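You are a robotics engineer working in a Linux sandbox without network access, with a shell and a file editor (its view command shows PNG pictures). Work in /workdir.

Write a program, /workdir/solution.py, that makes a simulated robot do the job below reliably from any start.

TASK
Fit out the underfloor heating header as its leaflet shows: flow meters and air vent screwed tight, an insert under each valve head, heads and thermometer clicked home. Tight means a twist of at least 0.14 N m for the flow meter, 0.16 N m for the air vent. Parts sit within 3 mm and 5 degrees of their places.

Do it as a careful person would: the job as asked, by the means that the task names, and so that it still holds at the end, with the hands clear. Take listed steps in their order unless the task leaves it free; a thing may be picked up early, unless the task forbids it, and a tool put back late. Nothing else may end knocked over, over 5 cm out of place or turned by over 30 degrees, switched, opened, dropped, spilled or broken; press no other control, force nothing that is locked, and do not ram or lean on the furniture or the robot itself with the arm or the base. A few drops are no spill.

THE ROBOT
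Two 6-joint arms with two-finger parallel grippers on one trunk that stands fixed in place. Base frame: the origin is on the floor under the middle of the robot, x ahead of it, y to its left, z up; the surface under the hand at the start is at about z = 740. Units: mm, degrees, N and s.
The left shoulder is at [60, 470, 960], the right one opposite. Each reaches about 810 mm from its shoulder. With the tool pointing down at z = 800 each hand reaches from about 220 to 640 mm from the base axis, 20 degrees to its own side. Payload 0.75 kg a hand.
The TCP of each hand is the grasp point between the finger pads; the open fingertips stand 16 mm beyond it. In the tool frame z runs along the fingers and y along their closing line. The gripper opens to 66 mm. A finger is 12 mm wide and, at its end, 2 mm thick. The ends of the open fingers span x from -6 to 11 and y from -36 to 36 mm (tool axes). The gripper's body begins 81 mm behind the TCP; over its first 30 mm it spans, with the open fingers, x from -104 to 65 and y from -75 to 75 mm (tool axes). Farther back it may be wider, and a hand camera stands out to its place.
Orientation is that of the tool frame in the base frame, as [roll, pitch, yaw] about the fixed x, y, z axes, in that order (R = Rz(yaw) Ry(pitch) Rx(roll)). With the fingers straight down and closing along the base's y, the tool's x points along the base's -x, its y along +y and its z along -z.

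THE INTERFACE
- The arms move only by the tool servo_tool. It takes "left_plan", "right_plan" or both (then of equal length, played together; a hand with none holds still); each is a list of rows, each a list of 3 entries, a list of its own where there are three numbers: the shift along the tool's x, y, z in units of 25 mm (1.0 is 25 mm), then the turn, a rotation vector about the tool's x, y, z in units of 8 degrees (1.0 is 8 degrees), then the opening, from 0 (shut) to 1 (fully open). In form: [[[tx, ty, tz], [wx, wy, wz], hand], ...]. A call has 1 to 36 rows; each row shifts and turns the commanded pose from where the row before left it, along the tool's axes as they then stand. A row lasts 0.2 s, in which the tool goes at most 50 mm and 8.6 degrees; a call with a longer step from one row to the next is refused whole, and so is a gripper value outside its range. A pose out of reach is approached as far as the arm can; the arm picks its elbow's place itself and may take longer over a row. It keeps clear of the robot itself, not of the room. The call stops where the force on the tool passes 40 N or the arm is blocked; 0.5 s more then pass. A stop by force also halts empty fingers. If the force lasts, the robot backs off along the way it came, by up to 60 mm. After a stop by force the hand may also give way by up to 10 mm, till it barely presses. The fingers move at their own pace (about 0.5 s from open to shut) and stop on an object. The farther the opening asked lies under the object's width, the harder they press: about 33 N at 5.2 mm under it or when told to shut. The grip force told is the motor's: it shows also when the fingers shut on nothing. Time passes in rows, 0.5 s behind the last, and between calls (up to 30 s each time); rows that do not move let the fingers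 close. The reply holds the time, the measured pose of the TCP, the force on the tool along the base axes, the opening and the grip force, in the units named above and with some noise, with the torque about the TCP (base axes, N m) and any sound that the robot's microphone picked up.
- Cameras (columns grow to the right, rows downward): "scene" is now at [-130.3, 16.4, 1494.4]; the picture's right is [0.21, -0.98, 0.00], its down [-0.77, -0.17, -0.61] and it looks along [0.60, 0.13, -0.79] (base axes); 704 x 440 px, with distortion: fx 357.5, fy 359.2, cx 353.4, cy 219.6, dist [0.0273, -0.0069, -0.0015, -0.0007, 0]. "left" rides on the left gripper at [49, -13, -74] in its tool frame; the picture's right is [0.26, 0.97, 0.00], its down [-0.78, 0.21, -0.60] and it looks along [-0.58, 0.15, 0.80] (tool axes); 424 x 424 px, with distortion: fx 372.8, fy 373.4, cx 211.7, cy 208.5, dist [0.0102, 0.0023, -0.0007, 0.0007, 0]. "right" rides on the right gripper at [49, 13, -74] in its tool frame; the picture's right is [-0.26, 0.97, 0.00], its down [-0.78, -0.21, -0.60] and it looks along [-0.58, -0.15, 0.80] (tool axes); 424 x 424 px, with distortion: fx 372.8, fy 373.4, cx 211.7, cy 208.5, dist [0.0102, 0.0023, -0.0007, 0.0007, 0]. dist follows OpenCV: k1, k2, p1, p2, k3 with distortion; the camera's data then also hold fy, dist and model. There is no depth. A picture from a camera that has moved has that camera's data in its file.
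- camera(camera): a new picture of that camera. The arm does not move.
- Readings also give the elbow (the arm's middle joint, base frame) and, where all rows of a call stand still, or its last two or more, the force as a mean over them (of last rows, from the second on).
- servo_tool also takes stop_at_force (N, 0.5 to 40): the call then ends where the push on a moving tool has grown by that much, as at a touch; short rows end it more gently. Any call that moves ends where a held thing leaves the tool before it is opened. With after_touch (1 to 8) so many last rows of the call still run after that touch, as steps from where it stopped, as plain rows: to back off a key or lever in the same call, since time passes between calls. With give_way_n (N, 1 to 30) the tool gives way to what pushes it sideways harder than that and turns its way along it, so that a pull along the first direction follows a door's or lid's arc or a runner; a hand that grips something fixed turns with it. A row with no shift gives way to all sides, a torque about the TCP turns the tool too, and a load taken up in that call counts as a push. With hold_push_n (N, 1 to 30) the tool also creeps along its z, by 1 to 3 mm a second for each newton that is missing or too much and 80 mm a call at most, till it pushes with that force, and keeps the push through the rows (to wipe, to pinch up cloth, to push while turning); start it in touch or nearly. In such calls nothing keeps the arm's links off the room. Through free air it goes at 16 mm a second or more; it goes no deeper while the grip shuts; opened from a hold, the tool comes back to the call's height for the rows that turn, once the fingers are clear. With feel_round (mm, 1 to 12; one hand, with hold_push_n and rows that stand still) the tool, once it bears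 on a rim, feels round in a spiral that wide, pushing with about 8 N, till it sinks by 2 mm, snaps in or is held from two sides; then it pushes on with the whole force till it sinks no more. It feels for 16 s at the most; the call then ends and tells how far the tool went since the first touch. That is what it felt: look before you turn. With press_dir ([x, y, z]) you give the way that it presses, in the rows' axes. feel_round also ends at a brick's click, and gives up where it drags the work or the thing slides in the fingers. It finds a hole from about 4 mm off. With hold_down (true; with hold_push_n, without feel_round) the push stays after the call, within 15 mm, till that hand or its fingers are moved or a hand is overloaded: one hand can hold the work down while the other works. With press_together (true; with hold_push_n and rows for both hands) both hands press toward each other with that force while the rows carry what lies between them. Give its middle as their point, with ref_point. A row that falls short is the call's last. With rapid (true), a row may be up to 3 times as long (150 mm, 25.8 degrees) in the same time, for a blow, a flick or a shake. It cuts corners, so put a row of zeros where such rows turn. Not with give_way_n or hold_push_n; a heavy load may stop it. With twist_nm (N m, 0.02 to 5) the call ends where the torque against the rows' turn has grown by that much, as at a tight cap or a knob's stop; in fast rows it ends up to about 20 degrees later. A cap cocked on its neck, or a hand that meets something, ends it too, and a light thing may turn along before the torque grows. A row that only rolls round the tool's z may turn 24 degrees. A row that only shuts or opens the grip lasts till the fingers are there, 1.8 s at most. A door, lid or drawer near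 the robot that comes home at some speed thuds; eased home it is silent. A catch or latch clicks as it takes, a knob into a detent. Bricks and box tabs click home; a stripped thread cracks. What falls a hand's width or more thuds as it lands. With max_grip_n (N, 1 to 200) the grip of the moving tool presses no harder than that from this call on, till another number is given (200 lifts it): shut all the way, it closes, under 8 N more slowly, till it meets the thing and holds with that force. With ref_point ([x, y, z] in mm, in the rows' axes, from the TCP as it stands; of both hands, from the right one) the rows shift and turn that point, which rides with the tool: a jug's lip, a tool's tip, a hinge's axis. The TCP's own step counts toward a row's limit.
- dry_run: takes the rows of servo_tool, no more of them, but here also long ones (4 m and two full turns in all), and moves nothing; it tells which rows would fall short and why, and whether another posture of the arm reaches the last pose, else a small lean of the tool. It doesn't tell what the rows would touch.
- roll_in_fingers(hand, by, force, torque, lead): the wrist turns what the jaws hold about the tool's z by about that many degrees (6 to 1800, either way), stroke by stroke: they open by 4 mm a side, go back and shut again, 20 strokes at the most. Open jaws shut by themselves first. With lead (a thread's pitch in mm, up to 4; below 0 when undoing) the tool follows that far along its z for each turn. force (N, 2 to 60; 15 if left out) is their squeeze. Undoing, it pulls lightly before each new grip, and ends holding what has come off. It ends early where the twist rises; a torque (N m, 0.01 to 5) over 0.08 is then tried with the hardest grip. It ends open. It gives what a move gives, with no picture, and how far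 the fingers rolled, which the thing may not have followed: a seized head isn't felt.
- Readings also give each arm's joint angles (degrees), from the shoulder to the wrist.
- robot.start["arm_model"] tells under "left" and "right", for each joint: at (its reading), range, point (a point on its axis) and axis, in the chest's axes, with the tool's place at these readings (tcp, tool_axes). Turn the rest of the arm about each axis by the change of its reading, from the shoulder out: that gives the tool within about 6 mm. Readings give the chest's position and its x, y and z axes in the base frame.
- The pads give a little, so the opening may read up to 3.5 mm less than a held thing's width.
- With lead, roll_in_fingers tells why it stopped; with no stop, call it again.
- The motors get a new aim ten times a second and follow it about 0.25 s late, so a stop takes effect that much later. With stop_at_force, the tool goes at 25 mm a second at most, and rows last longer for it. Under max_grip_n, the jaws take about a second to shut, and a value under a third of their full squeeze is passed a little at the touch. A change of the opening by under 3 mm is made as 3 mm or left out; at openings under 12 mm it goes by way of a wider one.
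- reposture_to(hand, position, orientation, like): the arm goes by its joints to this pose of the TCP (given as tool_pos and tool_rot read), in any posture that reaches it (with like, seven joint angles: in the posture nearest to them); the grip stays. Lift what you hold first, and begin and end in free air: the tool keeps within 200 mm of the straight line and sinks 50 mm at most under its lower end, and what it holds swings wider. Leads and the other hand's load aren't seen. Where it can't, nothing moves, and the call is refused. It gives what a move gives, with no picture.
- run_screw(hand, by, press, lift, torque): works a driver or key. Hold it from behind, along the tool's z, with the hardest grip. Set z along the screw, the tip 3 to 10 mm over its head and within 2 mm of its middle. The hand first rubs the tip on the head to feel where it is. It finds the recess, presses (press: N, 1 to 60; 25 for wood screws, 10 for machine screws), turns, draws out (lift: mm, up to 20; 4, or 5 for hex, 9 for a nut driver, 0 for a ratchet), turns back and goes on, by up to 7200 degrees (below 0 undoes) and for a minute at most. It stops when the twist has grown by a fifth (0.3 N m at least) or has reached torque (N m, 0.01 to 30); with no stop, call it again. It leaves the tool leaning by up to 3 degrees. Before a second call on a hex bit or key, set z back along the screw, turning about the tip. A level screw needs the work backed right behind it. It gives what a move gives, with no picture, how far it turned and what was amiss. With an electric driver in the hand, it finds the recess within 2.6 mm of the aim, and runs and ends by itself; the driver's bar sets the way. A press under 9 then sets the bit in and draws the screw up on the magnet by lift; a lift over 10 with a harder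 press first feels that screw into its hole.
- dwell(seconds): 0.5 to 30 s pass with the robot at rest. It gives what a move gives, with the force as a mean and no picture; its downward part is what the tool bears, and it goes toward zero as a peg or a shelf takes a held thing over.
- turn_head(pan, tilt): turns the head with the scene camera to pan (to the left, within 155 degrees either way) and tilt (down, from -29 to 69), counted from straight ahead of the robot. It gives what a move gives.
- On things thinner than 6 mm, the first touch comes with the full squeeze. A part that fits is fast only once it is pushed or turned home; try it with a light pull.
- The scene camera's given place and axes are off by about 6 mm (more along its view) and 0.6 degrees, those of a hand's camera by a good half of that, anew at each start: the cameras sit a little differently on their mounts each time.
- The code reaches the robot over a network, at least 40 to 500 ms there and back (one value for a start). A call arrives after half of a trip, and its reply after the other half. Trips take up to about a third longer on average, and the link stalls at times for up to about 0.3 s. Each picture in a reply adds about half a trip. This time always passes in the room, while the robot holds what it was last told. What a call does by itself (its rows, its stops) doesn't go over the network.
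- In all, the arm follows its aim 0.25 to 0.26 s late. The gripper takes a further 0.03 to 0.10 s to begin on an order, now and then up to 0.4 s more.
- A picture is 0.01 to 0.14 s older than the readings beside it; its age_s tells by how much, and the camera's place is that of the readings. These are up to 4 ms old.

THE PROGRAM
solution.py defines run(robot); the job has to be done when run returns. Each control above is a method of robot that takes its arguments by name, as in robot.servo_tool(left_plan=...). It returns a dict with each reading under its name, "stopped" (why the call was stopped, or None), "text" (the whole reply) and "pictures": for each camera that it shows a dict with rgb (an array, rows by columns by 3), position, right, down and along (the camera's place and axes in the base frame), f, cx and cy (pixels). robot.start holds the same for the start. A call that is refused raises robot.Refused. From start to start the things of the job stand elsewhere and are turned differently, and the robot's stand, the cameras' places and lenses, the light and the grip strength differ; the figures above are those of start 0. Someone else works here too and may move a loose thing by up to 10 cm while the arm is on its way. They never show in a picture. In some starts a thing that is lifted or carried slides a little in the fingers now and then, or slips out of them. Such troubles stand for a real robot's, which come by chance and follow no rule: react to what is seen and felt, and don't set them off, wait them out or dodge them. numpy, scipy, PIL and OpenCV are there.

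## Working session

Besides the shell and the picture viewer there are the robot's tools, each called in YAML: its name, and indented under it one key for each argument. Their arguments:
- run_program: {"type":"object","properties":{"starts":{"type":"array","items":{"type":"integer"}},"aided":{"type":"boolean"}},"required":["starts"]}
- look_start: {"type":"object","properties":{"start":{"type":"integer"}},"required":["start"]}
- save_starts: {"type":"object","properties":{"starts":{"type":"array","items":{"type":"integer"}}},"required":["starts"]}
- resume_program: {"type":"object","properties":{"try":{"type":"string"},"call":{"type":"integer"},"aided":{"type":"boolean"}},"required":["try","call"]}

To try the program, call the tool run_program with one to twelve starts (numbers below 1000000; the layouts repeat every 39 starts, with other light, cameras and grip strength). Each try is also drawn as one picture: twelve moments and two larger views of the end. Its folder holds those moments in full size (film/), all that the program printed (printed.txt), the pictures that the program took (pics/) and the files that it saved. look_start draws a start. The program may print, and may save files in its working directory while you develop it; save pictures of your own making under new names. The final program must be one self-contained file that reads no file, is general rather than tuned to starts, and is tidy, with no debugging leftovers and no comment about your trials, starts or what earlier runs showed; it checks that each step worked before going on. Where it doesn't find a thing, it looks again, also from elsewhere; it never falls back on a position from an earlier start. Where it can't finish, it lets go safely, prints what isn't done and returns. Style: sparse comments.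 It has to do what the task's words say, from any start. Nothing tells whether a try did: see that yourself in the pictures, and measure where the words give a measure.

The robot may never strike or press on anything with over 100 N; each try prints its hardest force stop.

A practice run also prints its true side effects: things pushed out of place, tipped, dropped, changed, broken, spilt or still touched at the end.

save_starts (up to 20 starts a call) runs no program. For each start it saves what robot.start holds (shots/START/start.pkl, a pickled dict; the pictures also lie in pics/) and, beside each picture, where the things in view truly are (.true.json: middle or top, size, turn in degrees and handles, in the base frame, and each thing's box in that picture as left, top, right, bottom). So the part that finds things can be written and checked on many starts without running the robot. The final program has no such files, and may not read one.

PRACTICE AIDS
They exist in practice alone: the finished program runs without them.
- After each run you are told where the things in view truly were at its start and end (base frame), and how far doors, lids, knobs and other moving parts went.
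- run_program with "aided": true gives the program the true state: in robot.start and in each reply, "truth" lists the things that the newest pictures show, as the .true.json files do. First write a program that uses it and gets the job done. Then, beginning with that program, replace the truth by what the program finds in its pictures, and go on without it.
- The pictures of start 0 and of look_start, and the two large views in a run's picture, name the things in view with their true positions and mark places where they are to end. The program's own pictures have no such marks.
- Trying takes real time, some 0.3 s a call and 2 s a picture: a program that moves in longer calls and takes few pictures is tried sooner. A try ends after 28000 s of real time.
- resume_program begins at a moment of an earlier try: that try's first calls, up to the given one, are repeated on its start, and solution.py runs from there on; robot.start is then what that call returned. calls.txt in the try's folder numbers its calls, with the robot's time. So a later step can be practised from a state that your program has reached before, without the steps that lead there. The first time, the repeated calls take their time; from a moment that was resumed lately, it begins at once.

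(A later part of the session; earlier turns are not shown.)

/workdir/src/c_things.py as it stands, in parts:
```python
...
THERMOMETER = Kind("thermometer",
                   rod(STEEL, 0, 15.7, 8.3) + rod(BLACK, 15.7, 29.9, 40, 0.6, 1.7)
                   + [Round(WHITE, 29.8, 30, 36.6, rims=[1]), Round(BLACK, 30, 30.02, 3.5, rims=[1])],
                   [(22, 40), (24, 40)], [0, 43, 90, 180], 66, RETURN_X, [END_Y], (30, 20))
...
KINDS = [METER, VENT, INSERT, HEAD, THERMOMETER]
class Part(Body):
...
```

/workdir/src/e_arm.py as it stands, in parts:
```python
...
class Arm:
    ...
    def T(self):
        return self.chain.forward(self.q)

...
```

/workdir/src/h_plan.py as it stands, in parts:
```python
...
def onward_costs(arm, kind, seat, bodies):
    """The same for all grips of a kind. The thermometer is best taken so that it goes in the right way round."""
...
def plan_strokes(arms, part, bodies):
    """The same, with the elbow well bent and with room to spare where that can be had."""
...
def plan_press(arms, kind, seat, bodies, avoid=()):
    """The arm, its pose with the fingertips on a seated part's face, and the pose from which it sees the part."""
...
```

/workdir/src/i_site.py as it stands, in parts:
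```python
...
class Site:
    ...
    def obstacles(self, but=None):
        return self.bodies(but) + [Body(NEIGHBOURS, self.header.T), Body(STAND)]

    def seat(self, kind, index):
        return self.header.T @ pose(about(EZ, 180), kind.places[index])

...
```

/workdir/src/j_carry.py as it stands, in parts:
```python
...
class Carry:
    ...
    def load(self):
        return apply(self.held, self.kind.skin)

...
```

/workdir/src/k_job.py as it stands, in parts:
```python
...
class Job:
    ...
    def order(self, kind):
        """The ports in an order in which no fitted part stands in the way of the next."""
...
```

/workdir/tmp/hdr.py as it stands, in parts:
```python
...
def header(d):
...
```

View /workdir/runs/030_start22/film.png

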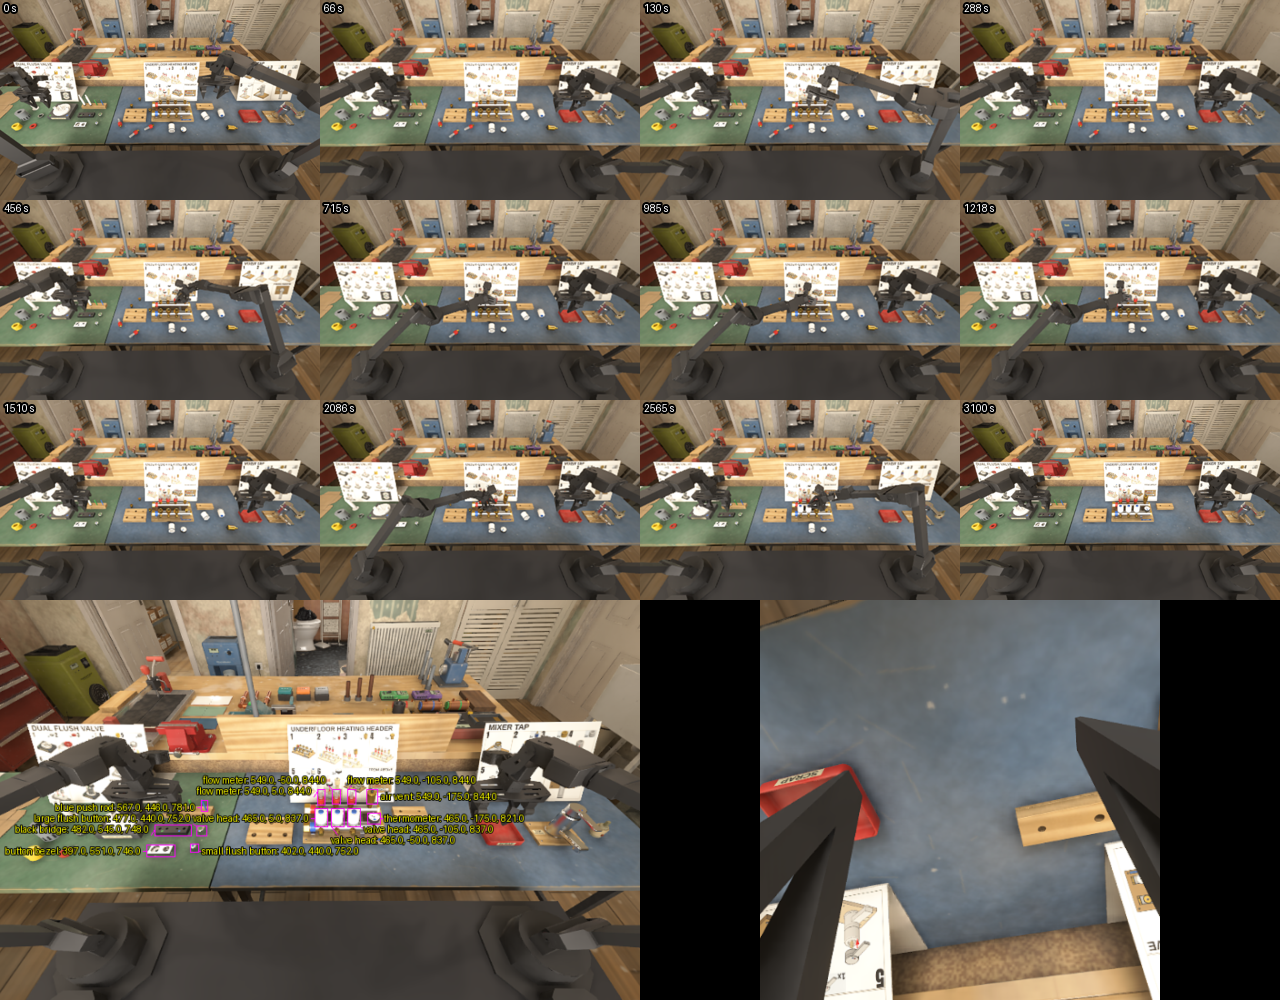

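```bash
cd /workdir && export OMP_NUM_THREADS=1 OPENBLAS_NUM_THREADS=1 && cat src/b_solids.py; ls tmp/*.py | tr '\n' ' '
```

```text
# ---------------------------------------------------------------- solids

TABLE, BRASS, BORE, STEEL, RED, BLUE, WOOD, WHITE, GREY, BLACK, GLASS, PAPER, HAND, MAT, OTHER = range(15)


class Round:
    """A cone or cylinder about the z axis of `at`; `bore` is (diameter, chamfer, material) of a hole in its top."""

    def __init__(self, stuff, z0, z1, d0, d1=None, at=None, bore=None, rims=(0, 1)):
        self.z, self.r = np.array([z0, z1], float), np.array([d0, d0 if d1 is None else d1]) / 2
        self.stuff = np.array([stuff, stuff, bore[2] if bore else stuff])
        self.at = np.eye(4) if at is None else at
        self.back = inv(self.at)
        self.slope = (self.r[1] - self.r[0]) / (z1 - z0)
        self.middle = apply(self.at, EZ * self.z.mean())
        self.size = np.hypot(self.r.max(), (z1 - z0) / 2)
        self.mouth = [(z1, bore[0] / 2 + bore[1]), (z1 - bore[1], bore[0] / 2)] if bore else []
        self.rings = [(self.z[k], self.r[k]) for k in rims] + self.mouth

    def radius(self, z):
        return self.r[0] + self.slope * (z - self.z[0])

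    def entry(self, eye, rays):
        o, d = apply(self.back, eye), rays @ self.at[:3, :3]

        def disc(z, r):
            t = (z - o[2]) / d[:, 2]
            return t, norm(o[:2] + t[:, None] * d[:, :2], axis=1) <= r

        r, k = self.radius(o[2]), self.slope * d[:, 2]
        a, b = d[:, 0] ** 2 + d[:, 1] ** 2 - k * k, d[:, :2] @ o[:2] - r * k
        with np.errstate(all="ignore"):
            side = (-b - np.sqrt(b * b - a * (o[:2] @ o[:2] - r * r))) / a
            z = o[2] + side * d[:, 2]
            end = (d[:, 2] < 0).astype(int)
            cap, on = disc(self.z[end], self.r[end])
            depth, face = np.where(on, cap, np.where((z >= self.z[0]) & (z <= self.z[1]), side, np.inf)), on.astype(int)
            if self.mouth:
                on &= (end == 1) & disc(*self.mouth[0])[1]
                deep, through = disc(*self.mouth[1])
                depth[on], face[on] = deep[on], 1 + through[on]
        return depth, face

    def distance(self, P):
        P = apply(self.back, P)
        z = P[..., 2]
        out = np.hypot(P[..., 0], P[..., 1]) - self.radius(np.clip(z, *self.z))
        over = np.maximum(self.z[0] - z, z - self.z[1])
        return np.where((out > 0) & (over > 0), np.hypot(out, over), np.maximum(out, over))

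    def edges(self, eye, step):
        o, P, D = apply(self.back, eye), [], []
        for z, r in self.rings:
            n = 2 * int(np.pi * r / step + 2)
            h = heading(np.arange(n) * 360 / n)
            P.append(r * h + z * EZ)
            D.append(np.cross(EZ, h))
        c = self.radius(o[2]) / max(norm(o[:2]), 1e-6)
        n = int((self.z[1] - self.z[0]) / step + 0.6)
        if abs(c) < 1 and n:
            z = self.z[0] + (np.arange(n) + 0.5) / n * (self.z[1] - self.z[0])
            for h in heading(bearing(o) + np.degrees(np.arccos(c)) * np.array([1, -1])):
                P.append(self.radius(z)[:, None] * h + z[:, None] * EZ)
                D.append(np.tile(EZ + self.slope * h, (n, 1)))
        return apply(self.at, np.vstack(P)), np.vstack(D) @ self.at[:3, :3].T


class Vague(Round):
    """Stands in for a piece that is only roughly round; it shows no edges."""

    def edges(self, eye, step):
        return np.zeros((2, 0, 3))


class Facets:
    """The convex hull of some corners."""

    def __init__(self, stuff, corners):
        self.corners = np.array(corners, float)
        planes = ConvexHull(self.corners).equations
        self.planes = planes[np.unique(np.round(planes, 4) + 0.0, axis=0, return_index=True)[1]]
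        self.stuff = np.full(len(self.planes), stuff)
        on = (np.abs(self.corners @ self.planes[:, :3].T + self.planes[:, 3]) < 1e-3).astype(int)
        self.lines = self.corners[np.argwhere(np.triu(on @ on.T >= 2, 1))]
        self.middle = self.corners.mean(0)
        self.size = norm(self.corners - self.middle, axis=1).max()

    def entry(self, eye, rays):
        rate = rays @ self.planes[:, :3].T + 1e-12
        t = -(self.planes[:, :3] @ eye + self.planes[:, 3]) / rate
        near = np.where(rate < 0, t, -np.inf)
        hit = near.max(1) < np.where(rate > 0, t, np.inf).min(1)
        return np.where(hit, near.max(1), np.inf), near.argmax(1)

    def distance(self, P):
        return (P @ self.planes[:, :3].T + self.planes[:, 3]).max(-1)

    def edges(self, eye, step):
        P, D = [], []
        for a, b in self.lines:
            n = int(norm(b - a) / step + 0.6)
            P.append(a + (np.arange(n)[:, None] + 0.5) / max(n, 1) * (b - a))
            D.append(np.tile(b - a, (n, 1)))
        return np.vstack(P), unit(np.vstack(D))


def box(stuff, xs, ys, zs):
    return Facets(stuff, list(itertools.product(xs, ys, zs)))


def nut(stuff, z0, z1, across, at):
    ring = across / 2 * heading(np.arange(6) * 60.0)
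    return Facets(stuff, apply(at, np.vstack([ring + z0 * EZ, ring + z1 * EZ])))


def rod(stuff, z0, z1, d, low=0.0, high=0.0, at=None, bore=None):
    """The pieces of a cylinder whose ends are bevelled by `low` and `high`."""
    pieces = [Round(stuff, z0 + low, z1 - high, d, at=at)]
    if low:
        pieces.append(Round(stuff, z0, z0 + low, d - 2 * low, d, at, rims=[0]))
    if high:
        pieces.append(Round(stuff, z1 - high, z1, d, d - 2 * high, at, bore, rims=[1]))
    return pieces


class Body:
    """Pieces that stand at a pose."""

    def __init__(self, pieces, T=None):
        self.pieces, self.T = pieces, np.eye(4) if T is None else T


def gaps(P, bodies, cap=30.0):
    """Distance of each point to the nearest body, up to `cap`."""
    flat = P.reshape(-1, 3)
    gap = np.full(len(flat), cap)
    for body in bodies:
        middles, sizes = np.array([p.middle for p in body.pieces]), np.array([p.size for p in body.pieces])
        middle = middles.mean(0)
        reach = (norm(middles - middle, axis=1) + sizes).max() + cap
        middle = apply(body.T, middle)
        i = np.flatnonzero(np.abs(flat[:, 1] - middle[1]) < reach)
        i = i[np.square(flat[i] - middle).sum(1) < reach ** 2]
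        local = apply(inv(body.T), flat[i])
        for piece in body.pieces if len(i) else ():
            j = np.flatnonzero(np.square(local - piece.middle).sum(1) < (piece.size + cap) ** 2)
            gap[i[j]] = np.minimum(gap[i[j]], piece.distance(local[j]))
    return gap.reshape(P.shape[:-1])


def cast(bodies, eye, rays):
    """Depth, material, face and body that each ray meets first."""
    depth = np.full(len(rays), np.inf)
    stuff, face, owner = np.full(len(rays), OTHER), np.full(len(rays), -1), np.full(len(rays), -1)
    for k, body in enumerate(bodies):
        o, d = apply(inv(body.T), eye), rays @ body.T[:3, :3]
        for j, piece in enumerate(body.pieces):
            to = piece.middle - o
            room = to @ to - piece.size ** 2
            i = np.flatnonzero(d @ to > (np.sqrt(room) if room > 0 else -np.inf))
            if len(i):
                t, f = piece.entry(o, d[i])
                first = (t > 0) & (t < depth[i])
                i = i[first]
                depth[i], stuff[i], face[i], owner[i] = t[first], piece.stuff[f[first]], f[first] + 100 * j + 100000 * k, k
    return depth, stuff, face, owner
tmp/a.py tmp/ba.py tmp/base0.py tmp/base1.py tmp/cl.py tmp/col.py tmp/col2.py tmp/crop.py tmp/d1.py tmp/d2.py tmp/d3.py tmp/d4.py tmp/d5.py tmp/dev.py tmp/dims.py tmp/dist.py tmp/e1.py tmp/e2.py tmp/e3.py tmp/e4.py tmp/ed.py tmp/err2.py tmp/errfit.py tmp/exp1.py tmp/exp10.py tmp/exp2.py tmp/exp3.py tmp/exp4.py tmp/exp5.py tmp/exp6.py tmp/exp7.py tmp/exp8.py tmp/exp9.py tmp/exp_lag.py tmp/fing.py tmp/fing2.py tmp/fing3.py tmp/gauge.py tmp/gt.py tmp/hdr.py tmp/hdr2.py tmp/hdr3.py tmp/kp.py tmp/kp2.py tmp/kp3.py tmp/kp4.py tmp/kp5.py tmp/kp6.py tmp/kp7.py tmp/lag.py tmp/lag2.py tmp/lag3.py tmp/lib.py tmp/main.py tmp/mont.py tmp/mv.py tmp/o1.py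 tmp/o2.py tmp/p1.py tmp/p2.py tmp/plant.py tmp/rects.py tmp/s1.py tmp/sfm.py tmp/sheet.py tmp/sm.py tmp/sol_026.py tmp/sol_028.py tmp/sol_030.py tmp/t_art.py tmp/t_elb.py tmp/t_empty.py tmp/t_find.py tmp/t_first.py tmp/t_gain.py tmp/t_hand.py tmp/t_hdr.py tmp/t_offl.py tmp/t_plan.py tmp/t_sense.py tmp/t_st.py tmp/t_sw.py tmp/t_sw2.py tmp/t_tilt.py tmp/t_top.py tmp/t_tw.py tmp/t_yaw.py tmp/tq.py tmp/tt.py tmp/views.py tmp/vw.py tmp/x.py tmp/x_body.py tmp/x_esc.py tmp/x_tw.py 
```

```bash
cd /workdir && export OMP_NUM_THREADS=1 OPENBLAS_NUM_THREADS=1 && cat > tmp/slips.py <<'E'
import pickle,glob,sys,numpy as np
for run in sorted(sum([glob.glob('runs/%s*'%a) for a in sys.argv[1:]],[])):
    try: L=pickle.load(open(run+'/log.pkl','rb'))
    except Exception as e: continue
    if not L or len(L[0])!=4: continue
    for i,(n,k,a,r) in enumerate(L):
        if 'left the tool' in str(r.get('stopped')):
            h='left' if 'left_plan' in a else 'right'
            prev=[x for x in L[:i] if h+'_tool_pos' in x[3]][-1][3]
            print(run[5:],n,h,prev[h+'_tool_pos'],r[h+'_tool_pos'],prev[h+'_grip_width'],'rows',len(a[h+'_plan']),r['text'].split('stopped in ')[-1][:8])
        elif r.get('stopped'): 
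            h='left' if 'left_plan' in a or a.get('hand')=='left' else 'right'
            if 'F' in sys.argv: print('   F',run[5:],n,h,r[h+'_tool_pos'],r[h+'_joint angles'],r['stopped'][-70:-40])
E
python3 tmp/slips.py 02 03; python3 tmp/slips.py 026 028 030 F | grep " F " | grep -v "030_start22 1[01]\|028_start4 " | cut -c1-170
```

```text
024_start1 567 left [602.5, 55.2, 858.2] [601.8, 49.5, 857.0] 23.2 rows 18 row 10 (
028_start12 481 right [495.7, -405.3, 758.5] [494.2, -406.3, 799.0] 30.8 rows 11 row 8 (r
028_start7 549 right [376.0, -197.5, 764.5] [375.3, -197.1, 806.3] 30.6 rows 11 row 9 (r
030_start22 671 left [555.0, 232.1, 764.0] [555.5, 231.9, 809.2] 20.2 rows 12 row 10 (
030_start28 730 left [283.4, 125.3, 766.2] [284.7, 124.3, 815.1] 20.3 rows 11 row 10 (
030_start28 976 right [308.1, -226.3, 771.0] [306.2, -227.8, 804.0] 39.0 rows 12 row 8 (r
030_start28 1003 right [297.7, -225.2, 829.4] [298.8, -170.3, 850.5] 39.0 rows 36 row 8 (r
   F 026_start15 120 left [659.0, 69.2, 838.6] [40.7, 62.6, 0.0, 44.2, -49.0, 35.0, 65.1] s are from after the stop); th
   F 026_start15 136 left [651.4, 57.7, 834.6] [32.7, 58.1, 0.0, 53.5, 25.7, 18.4, -27.0] s are from after the stop); th
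   F 026_start15 170 left [650.6, 57.0, 833.3] [32.1, 58.7, 0.0, 52.6, 31.3, 20.3, -33.9] s are from after the stop); th
   F 026_start15 180 left [659.7, 69.0, 836.2] [40.5, 62.6, 0.0, 44.9, -49.1, 33.8, 64.1] s are from after the stop); th
   F 026_start15 204 left [659.0, 67.8, 832.0] [36.3, 58.6, 0.0, 53.4, -29.1, 18.2, 35.9] s are from after the stop); th
   F 026_start15 222 left [657.1, 64.5, 831.4] [35.0, 58.3, 0.0, 53.9, -10.7, 15.9, 14.2] s are from after the stop); th
   F 026_start15 230 left [659.2, 68.8, 833.0] [36.8, 58.5, 0.0, 53.5, -35.0, 19.0, 42.6] s are from after the stop); th
   F 026_start15 236 left [659.4, 68.8, 833.8] [36.8, 58.5, 0.0, 53.3, -35.0, 19.2, 42.6] s are from after the stop); th
   F 026_start15 264 left [658.5, 69.2, 832.7] [40.4, 62.6, 0.0, 45.4, -48.9, 33.3, 64.5] s are from after the stop); th
   F 026_start15 392 right [644.2, -0.9, 835.4] [35.9, 66.0, 0.0, 39.5, 29.4, 22.3, -33.9] s are from after the stop); th
   F 026_start15 404 right [648.7, -10.0, 833.5] [39.6, 65.1, 0.0, 41.0, -17.5, 20.4, 19.8] s are from after the stop); th
   F 026_start15 410 right [646.6, -3.6, 836.7] [37.5, 65.0, 0.0, 41.0, 11.8, 19.1, -13.3] s are from after the stop); th
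   F 026_start15 428 right [649.3, -9.2, 836.5] [39.4, 65.0, 0.0, 40.8, -15.5, 20.3, 17.5] s are from after the stop); th
   F 026_start15 434 right [650.3, -9.6, 833.3] [40.1, 66.0, 0.0, 39.2, -22.0, 22.1, 25.1] s are from after the stop); th
   F 026_start15 454 right [650.5, -8.0, 834.2] [39.5, 65.9, 0.0, 39.4, -15.1, 21.0, 17.3] s are from after the stop); th
   F 026_start15 466 right [649.9, -8.8, 836.5] [39.5, 65.4, 0.0, 39.8, -15.3, 21.3, 17.4] s are from after the stop); th
   F 026_start15 526 right [649.6, -8.2, 832.3] [39.3, 65.7, 0.0, 40.0, -13.2, 20.2, 15.1] s are from after the stop); th
   F 026_start15 534 right [645.4, -2.2, 832.2] [36.8, 65.8, 0.0, 40.1, 19.8, 20.3, -22.5] s are from after the stop); th
   F 026_start15 547 right [650.0, -8.8, 833.4] [39.6, 65.7, 0.0, 39.8, -16.9, 20.9, 19.2] s are from after the stop); th
   F 026_start15 557 right [650.2, -9.2, 833.3] [39.7, 65.7, 0.0, 39.9, -18.3, 21.0, 20.8] s are from after the stop); th
   F 026_start15 571 right [649.6, -8.3, 832.2] [39.2, 65.8, 0.0, 39.7, -12.6, 20.7, 14.4] s are from after the stop); th
   F 026_start15 585 right [649.7, -8.3, 832.6] [39.3, 65.7, 0.0, 39.9, -13.2, 20.5, 15.3] s are from after the stop); th
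   F 026_start15 591 right [649.1, -8.8, 829.4] [39.2, 65.8, 0.0, 40.3, -12.1, 20.1, 13.5] s are from after the stop); th
   F 026_start15 601 right [650.0, -8.6, 833.0] [39.6, 65.9, 0.0, 39.4, -16.2, 21.2, 18.4] s are from after the stop); th
   F 026_start15 625 right [649.2, -8.5, 830.4] [39.2, 65.9, 0.0, 39.9, -12.5, 20.6, 14.4] s are from after the stop); th
   F 026_start15 635 right [644.5, -1.1, 833.0] [36.3, 65.9, 0.0, 40.0, 26.7, 20.9, -30.4] s are from after the stop); th
   F 026_start15 653 right [649.3, -8.2, 829.8] [39.0, 65.9, 0.0, 39.9, -10.2, 20.4, 11.9] s are from after the stop); th
   F 026_start15 801 right [652.2, -61.7, 833.1] [36.0, 57.8, 0.0, 54.0, -17.2, 17.8, 19.7] s are from after the stop); th
   F 026_start15 841 right [651.9, -61.2, 831.8] [35.9, 57.9, 0.0, 53.9, -14.7, 17.8, 17.0] s are from after the stop); th
   F 026_start15 1140 right [563.6, -66.9, 849.1] [47.7, 47.0, 0.0, 71.1, -58.2, 36.4, 80.5] s are from after the stop); th
   F 026_start24 111 left [640.5, -1.5, 848.8] [40.3, 62.0, 0.0, 47.0, -20.8, 12.6, 22.8] s are from after the stop); th
   F 026_start24 165 left [640.8, -0.6, 847.2] [39.3, 62.0, 0.0, 47.0, -5.8, 12.0, 6.0] s are from after the stop); th
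   F 026_start24 175 left [640.2, -0.6, 845.6] [40.1, 62.2, 0.0, 46.9, -17.1, 12.9, 19.0] s are from after the stop); th
   F 026_start24 195 left [640.6, -0.2, 847.0] [39.0, 61.9, 0.0, 47.1, 0.0, 12.2, -0.4] s are from after the stop); th
   F 026_start24 247 left [641.2, -1.7, 845.4] [40.2, 62.5, 0.0, 46.5, -19.5, 12.5, 21.4] s are from after the stop); th
   F 026_start24 265 left [641.3, 0.8, 844.6] [37.8, 62.6, 0.0, 45.7, 16.6, 14.6, -19.5] s are from after the stop); th
   F 026_start24 289 left [639.5, -2.3, 845.2] [42.6, 63.6, 0.0, 44.7, -45.9, 18.4, 52.6] s are from after the stop); th
   F 026_start24 299 left [640.5, -0.5, 843.0] [39.2, 62.3, 0.0, 47.3, -3.2, 11.3, 3.1] s are from after the stop); th
   F 026_start24 472 right [653.6, -62.0, 835.5] [36.0, 57.6, 0.0, 54.6, -19.7, 16.6, 23.9] s are from after the stop); th
   F 026_start24 532 right [654.0, -62.3, 833.4] [35.9, 57.6, 0.0, 55.3, -20.8, 15.0, 24.8] s are from after the stop); th
   F 026_start24 770 right [651.8, -179.2, 856.4] [21.2, 47.6, 0.0, 63.9, 30.3, 35.0, -44.4] s are from after the stop); th
   F 026_start24 794 right [651.3, -180.4, 852.5] [23.0, 46.5, 0.0, 66.5, 20.4, 30.1, -28.3] s are from after the stop); th
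   F 026_start3 158 right [553.4, -13.6, 846.9] [40.9, 47.4, 0.0, 68.8, 18.8, 19.4, -18.3] s are from after the stop); th
   F 026_start9 729 left [401.6, 92.8, 852.2] [61.6, 29.2, 0.0, 102.2, -63.7, 42.4, 110.2] s are from after the stop); th
   F 028_start10 247 left [542.4, -3.1, 840.4] [42.8, 49.0, 0.0, 66.7, 16.1, 20.4, -20.6] s are from after the stop); th
   F 028_start10 263 left [544.2, -7.9, 845.0] [53.7, 57.2, 0.0, 50.9, -48.4, 46.0, 75.4] s are from after the stop); th
   F 028_start10 269 left [540.9, -6.9, 842.2] [49.0, 49.8, 0.0, 66.1, -39.7, 23.4, 52.1] s are from after the stop); th
   F 028_start10 289 left [542.3, -7.0, 844.2] [46.7, 48.6, 0.0, 68.3, -24.3, 17.2, 30.6] s are from after the stop); th
   F 028_start10 1132 left [451.7, -60.3, 851.8] [62.7, 49.4, 0.0, 66.8, -59.5, 37.3, 85.1] s are from after the stop); th
   F 028_start10 1199 left [455.9, -4.8, 852.2] [60.1, 44.1, 0.0, 73.8, -52.4, 42.2, 84.8] s are from after the stop); th
   F 028_start11 260 left [557.7, -37.0, 842.6] [44.0, 54.8, 0.0, 58.2, 19.3, 16.9, -16.4] s are from after the stop); th
   F 028_start11 268 left [558.3, -35.3, 843.6] [46.2, 54.2, 0.0, 59.3, -10.7, 15.2, 18.8] s are from after the stop); th
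   F 028_start11 304 left [557.8, -34.5, 837.8] [47.1, 54.9, 0.0, 58.7, -22.3, 16.7, 33.0] s are from after the stop); th
   F 028_start11 316 left [557.8, -34.3, 837.0] [47.8, 55.4, 0.0, 57.8, -28.2, 18.7, 40.6] s are from after the stop); th
   F 028_start11 328 left [557.7, -34.1, 836.2] [47.0, 54.9, 0.0, 59.5, -21.6, 15.4, 31.9] s are from after the stop); th
   F 028_start11 338 left [556.9, -37.1, 838.8] [41.6, 56.4, 0.0, 55.4, 38.3, 23.5, -40.6] s are from after the stop); th
   F 028_start11 354 left [557.9, -37.4, 840.1] [43.6, 55.2, 0.0, 57.7, 23.2, 17.7, -20.6] s are from after the stop); th
   F 028_start11 499 left [556.1, 16.7, 841.5] [39.4, 48.6, 0.0, 67.2, 27.5, 22.5, -28.8] s are from after the stop); th
   F 028_start11 533 left [557.3, 19.2, 837.7] [44.3, 48.3, 0.0, 69.0, -22.1, 19.0, 34.6] s are from after the stop); th
   F 028_start11 770 left [471.1, -88.3, 853.4] [49.2, 53.7, 0.0, 54.4, 29.3, 33.3, -34.5] s are from after the stop); th
   F 028_start11 771 left [471.9, -89.6, 853.5] [49.2, 54.4, 0.0, 52.6, 28.1, 34.8, -32.7] s are from after the stop); th
   F 028_start11 901 left [472.0, 18.2, 856.3] [38.5, 40.8, 0.0, 79.6, 54.7, 36.5, -74.7] s are from after the stop); th
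   F 028_start12 666 right [460.9, -66.1, 848.9] [55.0, 35.7, 0.0, 89.2, -54.3, 36.8, 85.3] s are from after the stop); th
   F 028_start12 668 right [463.2, -64.8, 849.4] [55.1, 35.9, 0.0, 89.2, -56.1, 36.5, 86.9] s are from after the stop); th
   F 028_start13 150 right [545.9, -4.6, 840.4] [40.5, 49.1, 0.0, 66.5, 29.2, 23.4, -41.1] s are from after the stop); th
   F 028_start13 659 left [457.7, 3.7, 846.6] [58.9, 44.1, 0.0, 73.4, -47.4, 42.9, 78.4] s are from after the stop); th
   F 028_start14 642 left [457.5, -2.3, 849.2] [58.0, 41.8, 0.0, 78.3, -50.9, 34.2, 73.5] s are from after the stop); th
   F 028_start14 881 right [456.8, 101.9, 872.7] [48.7, 53.7, 0.0, 52.8, 41.4, 37.2, -62.7] s are from after the stop); th
   F 028_start14 1078 right [465.7, -72.0, 852.3] [44.2, 37.3, 0.0, 76.5, 0.8, 47.3, -11.5] s are from after the stop); th
   F 028_start16 629 left [458.4, -2.7, 848.9] [57.6, 41.7, 0.0, 78.3, -49.3, 33.4, 75.5] s are from after the stop); th
   F 028_start29 114 left [643.8, 1.0, 849.7] [39.7, 62.2, 0.0, 46.5, -17.1, 12.4, 16.4] s are from after the stop); th
   F 028_start29 142 left [643.8, 0.7, 850.3] [40.1, 62.3, 0.0, 46.2, -21.9, 13.2, 22.2] s are from after the stop); th
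   F 028_start29 151 left [645.0, 2.3, 849.1] [37.4, 62.5, 0.0, 45.4, 18.9, 14.5, -24.1] s are from after the stop); th
   F 028_start29 157 left [644.9, 2.5, 848.3] [37.2, 62.8, 0.0, 45.0, 21.6, 15.2, -26.9] s are from after the stop); th
   F 028_start29 169 left [643.5, -0.5, 848.0] [42.3, 64.0, 0.0, 42.9, -42.0, 19.7, 46.5] s are from after the stop); th
   F 028_start29 175 left [644.3, 2.4, 846.2] [38.1, 62.5, 0.0, 46.0, 10.3, 13.1, -14.5] s are from after the stop); th
   F 028_start29 183 left [643.4, 0.4, 844.4] [40.7, 63.1, 0.0, 45.4, -29.2, 14.6, 30.2] s are from after the stop); th
   F 028_start29 227 left [646.2, 0.7, 848.9] [38.0, 63.0, 0.0, 44.4, 10.7, 14.3, -14.5] s are from after the stop); th
   F 028_start29 241 left [645.2, 2.0, 846.9] [37.6, 62.8, 0.0, 45.3, 16.9, 13.9, -21.6] s are from after the stop); th
   F 028_start29 261 left [644.0, 0.6, 847.8] [40.1, 62.5, 0.0, 46.4, -23.5, 12.6, 23.6] s are from after the stop); th
   F 028_start29 311 left [644.7, 0.6, 844.8] [39.2, 63.0, 0.0, 45.3, -8.0, 13.1, 6.3] s are from after the stop); th
   F 028_start29 321 left [646.0, 1.8, 846.1] [36.9, 63.4, 0.0, 44.2, 25.8, 15.5, -31.9] s are from after the stop); th
   F 028_start29 343 left [645.4, 1.5, 844.9] [37.9, 63.0, 0.0, 45.3, 12.2, 13.2, -16.5] s are from after the stop); th
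   F 028_start29 467 right [654.4, -62.4, 844.8] [27.2, 61.7, 0.0, 46.2, 54.3, 34.2, -69.4] s are from after the stop); th
   F 028_start29 509 right [654.9, -67.6, 830.1] [33.0, 57.3, 0.0, 56.7, 17.6, 13.6, -20.4] s are from after the stop); th
   F 028_start29 632 left [644.6, 53.3, 843.0] [41.2, 59.3, 0.0, 50.0, -47.4, 29.1, 58.6] s are from after the stop); th
   F 028_start29 692 left [644.1, 53.4, 840.8] [41.4, 59.7, 0.0, 49.4, -47.4, 29.9, 59.2] s are from after the stop); th
   F 028_start6 147 right [551.1, -9.0, 840.7] [34.2, 55.9, 0.0, 53.9, 48.1, 45.0, -75.6] s are from after the stop); th
   F 028_start6 183 right [550.6, -10.1, 839.6] [33.8, 56.8, 0.0, 52.1, 47.8, 47.2, -76.4] s are from after the stop); th
   F 028_start6 269 left [541.8, 45.8, 837.1] [38.9, 45.1, 0.0, 71.3, 17.2, 28.1, -27.1] s are from after the stop); th
   F 028_start7 310 left [546.7, -44.6, 840.7] [49.1, 55.0, 0.0, 57.4, -27.4, 20.0, 40.0] s are from after the stop); th
   F 028_start7 320 left [551.3, -42.0, 844.4] [44.7, 54.7, 0.0, 57.1, 16.6, 19.3, -15.8] s are from after the stop); th
   F 028_start8 126 right [544.0, -57.8, 838.3] [42.5, 43.4, 0.0, 74.7, -15.9, 25.0, 20.4] s are from after the stop); th
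   F 028_start8 166 right [546.4, -56.3, 839.5] [43.3, 44.0, 0.0, 73.5, -21.5, 26.5, 28.7] s are from after the stop); th
   F 028_start8 386 left [544.6, 47.5, 843.6] [46.3, 45.0, 0.0, 72.2, -36.3, 29.3, 52.0] s are from after the stop); th
   F 030_start17 646 left [454.0, -7.3, 850.4] [60.5, 44.7, 0.0, 72.7, -51.6, 43.4, 81.1] s are from after the stop); th
   F 030_start18 153 right [550.4, -7.3, 842.1] [39.4, 49.7, 0.0, 64.8, 31.7, 26.2, -43.1] s are from after the stop); th
   F 030_start19 117 right [602.1, -59.4, 835.5] [39.1, 49.6, 0.0, 68.6, -27.3, 15.1, 32.1] s are from after the stop); th
   F 030_start19 143 right [594.4, -44.3, 835.1] [35.3, 50.4, 0.0, 67.9, 42.5, 16.6, -47.4] s are from after the stop); th
   F 030_start19 337 left [589.4, -8.3, 847.3] [43.6, 54.7, 0.0, 58.1, -19.8, 15.9, 23.6] s are from after the stop); th
   F 030_start20 112 left [594.4, 0.4, 861.9] [41.0, 54.6, 0.0, 51.9, 2.3, 27.2, 0.5] s are from after the stop); th
   F 030_start20 114 left [594.8, 0.4, 855.0] [41.0, 55.3, 0.0, 52.0, 2.3, 26.2, 0.6] s are from after the stop); th
   F 030_start20 151 right [595.5, -4.1, 844.4] [38.4, 55.0, 0.0, 56.9, 28.1, 20.5, -36.3] s are from after the stop); th
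   F 030_start20 339 left [591.8, 48.5, 840.4] [47.0, 57.7, 0.0, 49.5, -43.9, 47.0, 73.5] s are from after the stop); th
   F 030_start20 375 left [603.4, 57.0, 851.1] [27.4, 58.7, 0.0, 47.5, 49.8, 49.4, -76.2] s are from after the stop); th
   F 030_start20 791 left [503.5, -3.3, 852.3] [52.9, 45.3, 0.0, 71.0, -41.8, 30.6, 64.9] s are from after the stop); th
   F 030_start21 968 right [462.7, 38.8, 872.8] [46.8, 43.0, 0.0, 70.2, 32.1, 31.1, -48.8] s are from after the stop); th
   F 030_start22 288 left [548.1, -45.0, 848.7] [45.0, 53.9, 0.0, 58.5, 18.0, 17.6, -18.9] s are from after the stop); th
   F 030_start22 294 left [546.8, -42.9, 844.7] [44.9, 53.9, 0.0, 59.2, 19.0, 17.4, -20.2] s are from after the stop); th
   F 030_start22 780 left [466.1, -94.4, 855.9] [47.6, 53.5, 0.0, 58.4, 51.7, 30.8, -66.4] s are from after the stop); th
   F 030_start23 621 left [404.4, 41.5, 852.0] [64.5, 34.3, 0.0, 96.5, -73.8, 41.2, 110.9] s are from after the stop); th
   F 030_start23 818 left [407.9, 160.5, 844.9] [27.8, 27.4, 0.0, 102.3, 46.4, 50.4, -102.8] s are from after the stop); th
   F 030_start25 235 left [593.3, -4.5, 839.7] [42.0, 55.4, 0.0, 57.8, -4.2, 14.8, 5.4] s are from after the stop); th
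   F 030_start25 275 left [593.0, -4.0, 840.1] [40.6, 55.6, 0.0, 56.6, 12.1, 17.4, -14.2] s are from after the stop); th
   F 030_start25 303 left [593.2, -4.1, 837.3] [40.6, 55.9, 0.0, 56.6, 13.0, 17.3, -15.3] s are from after the stop); th
   F 030_start25 313 left [592.7, -3.6, 837.3] [39.9, 55.9, 0.0, 56.7, 20.9, 17.9, -24.8] s are from after the stop); th
   F 030_start25 319 left [593.4, -4.6, 838.4] [42.7, 55.6, 0.0, 58.1, -14.9, 14.5, 17.5] s are from after the stop); th
   F 030_start25 325 left [593.1, -4.5, 836.6] [41.7, 55.7, 0.0, 57.8, -0.3, 14.5, 0.6] s are from after the stop); th
   F 030_start25 334 left [598.5, -6.1, 848.2] [47.8, 59.7, 0.0, 48.5, -49.7, 31.5, 64.8] s are from after the stop); th
   F 030_start25 340 left [595.4, -5.4, 842.8] [48.0, 59.7, 0.0, 49.3, -49.9, 31.7, 64.9] s are from after the stop); th
   F 030_start25 398 left [597.6, 143.4, 780.6] [30.3, 59.5, 0.0, 47.7, 3.6, 57.3, 74.5] s are from after the stop); th
   F 030_start25 471 left [595.9, 49.5, 842.7] [42.8, 50.3, 0.0, 66.3, -47.3, 22.5, 60.0] s are from after the stop); th
   F 030_start25 477 left [595.8, 49.5, 845.4] [43.0, 49.9, 0.0, 66.8, -49.5, 22.4, 62.8] s are from after the stop); th
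   F 030_start25 483 left [593.5, 50.4, 841.7] [39.6, 48.3, 0.0, 70.7, -23.5, 12.0, 27.3] s are from after the stop); th
   F 030_start25 511 left [591.6, 52.1, 835.7] [36.9, 48.8, 0.0, 69.5, 17.3, 14.8, -20.7] s are from after the stop); th
   F 030_start25 820 left [507.9, 0.6, 851.5] [53.4, 46.6, 0.0, 68.7, -44.7, 34.9, 66.2] s are from after the stop); th
   F 030_start26 110 right [545.7, -5.2, 838.2] [34.7, 57.6, 0.0, 50.0, 44.3, 48.8, -73.7] s are from after the stop); th
   F 030_start26 116 right [546.3, -5.8, 842.5] [53.2, 57.6, 0.0, 49.9, -47.0, 49.9, 70.8] s are from after the stop); th
   F 030_start26 160 right [545.9, -4.9, 835.1] [35.0, 57.2, 0.0, 51.3, 44.5, 47.1, -73.6] s are from after the stop); th
   F 030_start26 174 right [546.1, -4.4, 835.0] [35.6, 55.6, 0.0, 54.5, 44.4, 43.1, -71.2] s are from after the stop); th
   F 030_start26 180 right [545.9, -5.5, 835.8] [43.3, 48.3, 0.0, 69.6, 4.9, 16.2, -9.5] s are from after the stop); th
   F 030_start26 194 right [546.1, -4.3, 834.0] [34.8, 58.1, 0.0, 49.6, 44.4, 48.7, -74.5] s are from after the stop); th
   F 030_start26 856 right [462.0, 100.9, 873.1] [53.6, 52.2, 0.0, 52.6, 7.9, 33.1, -14.9] s are from after the stop); th
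   F 030_start27 706 left [455.8, -49.5, 848.6] [58.7, 46.8, 0.0, 68.5, -40.3, 31.9, 61.3] s are from after the stop); th
   F 030_start28 238 left [499.0, -47.6, 840.7] [54.1, 50.0, 0.0, 66.7, -43.8, 22.3, 54.3] s are from after the stop); th
   F 030_start28 252 left [499.0, -47.4, 840.6] [52.8, 49.1, 0.0, 68.7, -38.0, 17.5, 45.1] s are from after the stop); th
   F 030_start28 639 right [417.7, -117.5, 852.2] [58.6, 28.9, 0.0, 102.1, -61.1, 44.3, 103.9] s are from after the stop); th
   F 030_start4 681 left [460.7, 150.7, 850.8] [52.7, 30.9, 0.0, 99.2, -61.2, 45.7, 104.7] s are from after the stop); th
   F 030_start4 1152 right [552.2, 20.6, 860.6] [37.0, 56.6, 0.0, 49.7, 46.0, 41.8, -69.4] s are from after the stop); th
```

```bash
cd /workdir && sed -n 1,110p src/a_geom.py; cat tmp/t_sw2.py; cat tmp/ed.py
```

```text
import collections
import contextlib
import copy
import functools
import itertools

import cv2
import numpy as np
from scipy.optimize import least_squares, nnls
from scipy.spatial import ConvexHull
from scipy.spatial.transform import Rotation

EX, EY, EZ = np.eye(3)
norm = np.linalg.norm


class Trouble(Exception):
    """A step did not work."""


# ---------------------------------------------------------------- geometry

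def unit(v):
    v = np.asarray(v, float)
    return v / np.maximum(norm(v, axis=-1, keepdims=True), 1e-12)


def turn(v):
    return Rotation.from_rotvec(np.radians(v).reshape(-1, 3)).as_matrix().reshape(np.shape(v) + (3,))


def turn_of(R):
    return np.degrees(Rotation.from_matrix(R).as_rotvec())


def about(axis, deg):
    return turn(np.asarray(deg, float)[..., None] * axis)


def wrap(deg):
    return (deg + 180.0) % 360.0 - 180.0


def angle(a, b):
    return np.degrees(np.arccos(np.clip(np.sum(unit(a) * unit(b), -1), -1, 1)))


def heading(deg):
    a = np.radians(deg)
    return np.stack([np.cos(a), np.sin(a), 0 * a], -1)


def bearing(v):
    return np.degrees(np.arctan2(v[..., 1], v[..., 0]))


def pose(R=None, p=(0, 0, 0)):
    R, p = np.eye(3) if R is None else np.asarray(R), np.asarray(p, float)
    T = np.zeros(np.broadcast_shapes(R.shape[:-2], p.shape[:-1]) + (4, 4))
    T[..., :3, :3], T[..., :3, 3], T[..., 3, 3] = R, p, 1
    return T


def inv(T):
    R = np.swapaxes(T[..., :3, :3], -1, -2)
    return pose(R, -(R @ T[..., :3, 3:])[..., 0])


def rigid(T):
    """The pose, rid of rounding errors."""
    u, _, v = np.linalg.svd(T[:3, :3])
    return pose(u @ v, T[:3, 3])


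def apply(T, P):
    return P @ np.swapaxes(T[..., :3, :3], -1, -2) + (T[..., None, :3, 3] if T.ndim > 2 else T[:3, 3])


def twist(x):
    return pose(turn(x[3:6]), x[:3])


def twist_of(T):
    return np.r_[T[:3, 3], turn_of(T[:3, :3])]


def shifted(T, d):
    return pose(T[..., :3, :3], T[..., :3, 3] + d)


def spun(T, deg):
    return T @ pose(about(EZ, deg))


def swing_to(a, b):
    """The shortest turn that takes direction a to direction b."""
    n = np.cross(a, b)
    if norm(n) < 1e-6:
        n = np.cross(a, [0.3, 0.5, 0.8])
    return turn(unit(n) * angle(a, b))


def along(p, axis):
    return pose(swing_to(EZ, axis), p)


def blend(A, B, f):
    f = np.asarray(f, float)[..., None]
    return pose(A[:3, :3] @ turn(f * turn_of(A[:3, :3].T @ B[:3, :3])), A[:3, 3] + f * (B[:3, 3] - A[:3, 3]))

exec(open('/workdir/tmp/lib.py').read())
class Rb:
    def __init__(s,k): s.start=pickle.load(open(f'/workdir/shots/{k}/start.pkl','rb'))
H=pickle.load(open('/workdir/tmp/headers.pkl','rb'))
ease0=Arm.ease
for s in (0,5,7,8,3,1,20,32,15,24):
    job=Job(Rb(s)); site=job.site; site.header.T=H[s].copy(); site.header.T[2,3]=740; print(s,H[s][:2,3].round())
    for kind in (METER,VENT):
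        for i in job.order(kind):
            part=Part(kind,site.seat(kind,i)); o=''
            for lim in (24,36,43,50):
                Arm.ease=lambda self,q,lim=lim: np.minimum(ease0(self,q),np.nan_to_num(q[...,2]-lim,nan=-99))
                try:
                    arm,G,ends=plan_strokes(site.arms,part,site.obstacles()); Q=arm.solve(spun(pose(None,part.foot),np.linspace(*ends,9))@G)
                    o+=' | %s sw%3d sl%d e%2d-%2d'%(arm.name[0],ends[0]-ends[1],angle(G[:3,2],-EZ),Q[:,2].min(),Q[:,2].max())
                except Trouble: o+=' | none              '
                Arm.ease=ease0
            site.fitted[kind,i]=part; print('  ',kind.name[-5:],i,o)
def sub(f,a,b,n=1):
    f='/workdir/src/'+f if '/' not in f else f
    s=open(f).read(); assert a in s,(f,a); assert n!=1 or s.count(a)==1,(f,'many',a); open(f,'w').write(s.replace(a,b))
def between(f,a,b,new):
    f='/workdir/src/'+f; s=open(f).read(); i=s.index(a); j=s.index(b,i+1) if b else len(s); open(f,'w').write(s[:i]+new+s[j:])
```

```bash
cd /workdir && export OMP_NUM_THREADS=1 OPENBLAS_NUM_THREADS=1 && cat > tmp/t_all.py <<'E'
exec(open('/workdir/tmp/lib.py').read())
class Rb:
    def __init__(s,k): s.start=pickle.load(open(f'/workdir/shots/{k}/start.pkl','rb'))
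H=pickle.load(open('/workdir/tmp/headers.pkl','rb'))
seen=set()
for s in range(39):
    key=tuple((H[s][:2,3]/[50,25]).round())
    if key in seen: continue
    seen.add(key)
    job=Job(Rb(s)); site=job.site; site.header.T=H[s].copy(); site.header.T[2,3]=740; o='%d %s'%(s,H[s][:2,3].round())
    for kind in KINDS:
        o+=' |'
        for i in job.order(kind):
            part=Part(kind,site.seat(kind,i))
            c=min(onward_costs(a,kind,part.T,site.obstacles()).min() for a in site.arms)
            o+=' %d:%.1f'%(i,c)
            try:
                if kind.thread or kind is THERMOMETER:
                    arm,G,ends=plan_strokes(site.arms,part,site.obstacles()); o+='%s%d'%(arm.name[0],ends[0]-ends[1])
                if kind.face: plan_press(site.arms,kind,part.T,site.obstacles())
            except Trouble: o+='NONE'
            site.fitted[kind,i]=part
    print(o,flush=True)
E
time python3 tmp/t_all.py > tmp/all_old.txt; cat tmp/all_old.txt
```

```text
Still running in the background as job /tmp/bash_jobs.1000/bba213a692d1 (pid 3889).
```

```bash
cd /workdir && cat tmp/all_old.txt; top -bn1 | head -12
```

```text
0 [504.  72.] | 2:0.0l84 1:0.0l84 0:0.0l84 | 0:0.0r84 | 2:0.5 1:0.5 0:0.5 | 0:0.0 1:0.0 2:0.0 | 0:0.0r84
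1 [548. -19.] | 2:0.0r76 1:0.1l60 0:0.0l80 | 0:0.0r84 | 2:0.5 1:0.9 0:0.5 | 0:0.0 1:0.0 2:0.0 | 0:0.0r84
3 [510.  22.] | 2:0.0r80 1:0.0l84 0:0.0l84 | 0:0.0r84 | 2:0.5 1:0.5 0:0.5 | 0:0.0 1:0.0 2:0.0 | 0:0.0r84
4 [517. 144.] | 2:0.0l84 1:0.0l84 0:0.0l84 | 0:0.0l84 | 2:0.5 1:0.5 0:0.5 | 2:0.0 1:0.0 0:0.0 | 0:0.0l66
5 [460. -77.] | 2:0.0r84 1:0.0l80 0:0.0l84 | 0:0.0r84 | 2:0.5 1:0.5 0:0.5 | 0:0.0 1:0.0 2:0.0 | 0:0.0r84
7 [510. -78.] | 2:0.0r84 1:0.0l52 0:0.0l80 | 0:0.0r84 | 2:0.5 1:0.5 0:0.5 | 0:0.0 1:0.0 2:0.0 | 0:0.0r84
8 [509. -32.] | 2:0.0r84 1:0.0l80 0:0.0l84 | 0:0.0r84 | 2:0.5 1:0.5 0:0.5 | 0:0.0 1:0.0 2:0.0 | 0:0.0r84
top - 12:03:11 up  4:59,  0 users,  load average: 1.00, 0.89, 0.51
Tasks: 82 total, 2 running, 80 sleep, 0 d-sleep, 0 stopped, 0 zombie
%Cpu(s): 48.7 us,  0.0 sy,  0.0 ni, 51.3 id,  0.0 wa,  0.0 hi,  0.0 si,  0.0 st 
MiB Mem :   3984.7 total,   3349.0 free,    457.7 used,    424.9 buff/cache     
MiB Swap:      0.0 total,      0.0 free,      0.0 used.   3527.1 avail Mem 

  PID USER      PR  NI    VIRT    RES    SHR S  %CPU  %MEM     TIME+ COMMAND
 3892 agent     20   0  446972 134052  54928 R 100.0   3.3   9:42.70 python3.13
    1 root      10 -10   66012  13856  10140 S   0.0   0.3   1:57.86 process_a+
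    2 root      20   0       0      0      0 S   0.0   0.0   0:00.00 kthreadd
    3 root      20   0       0      0      0 S   0.0   0.0   0:00.00 pool_work+
    4 root       0 -20       0      0      0 I   0.0   0.0   0:00.00 kworker/R+
```

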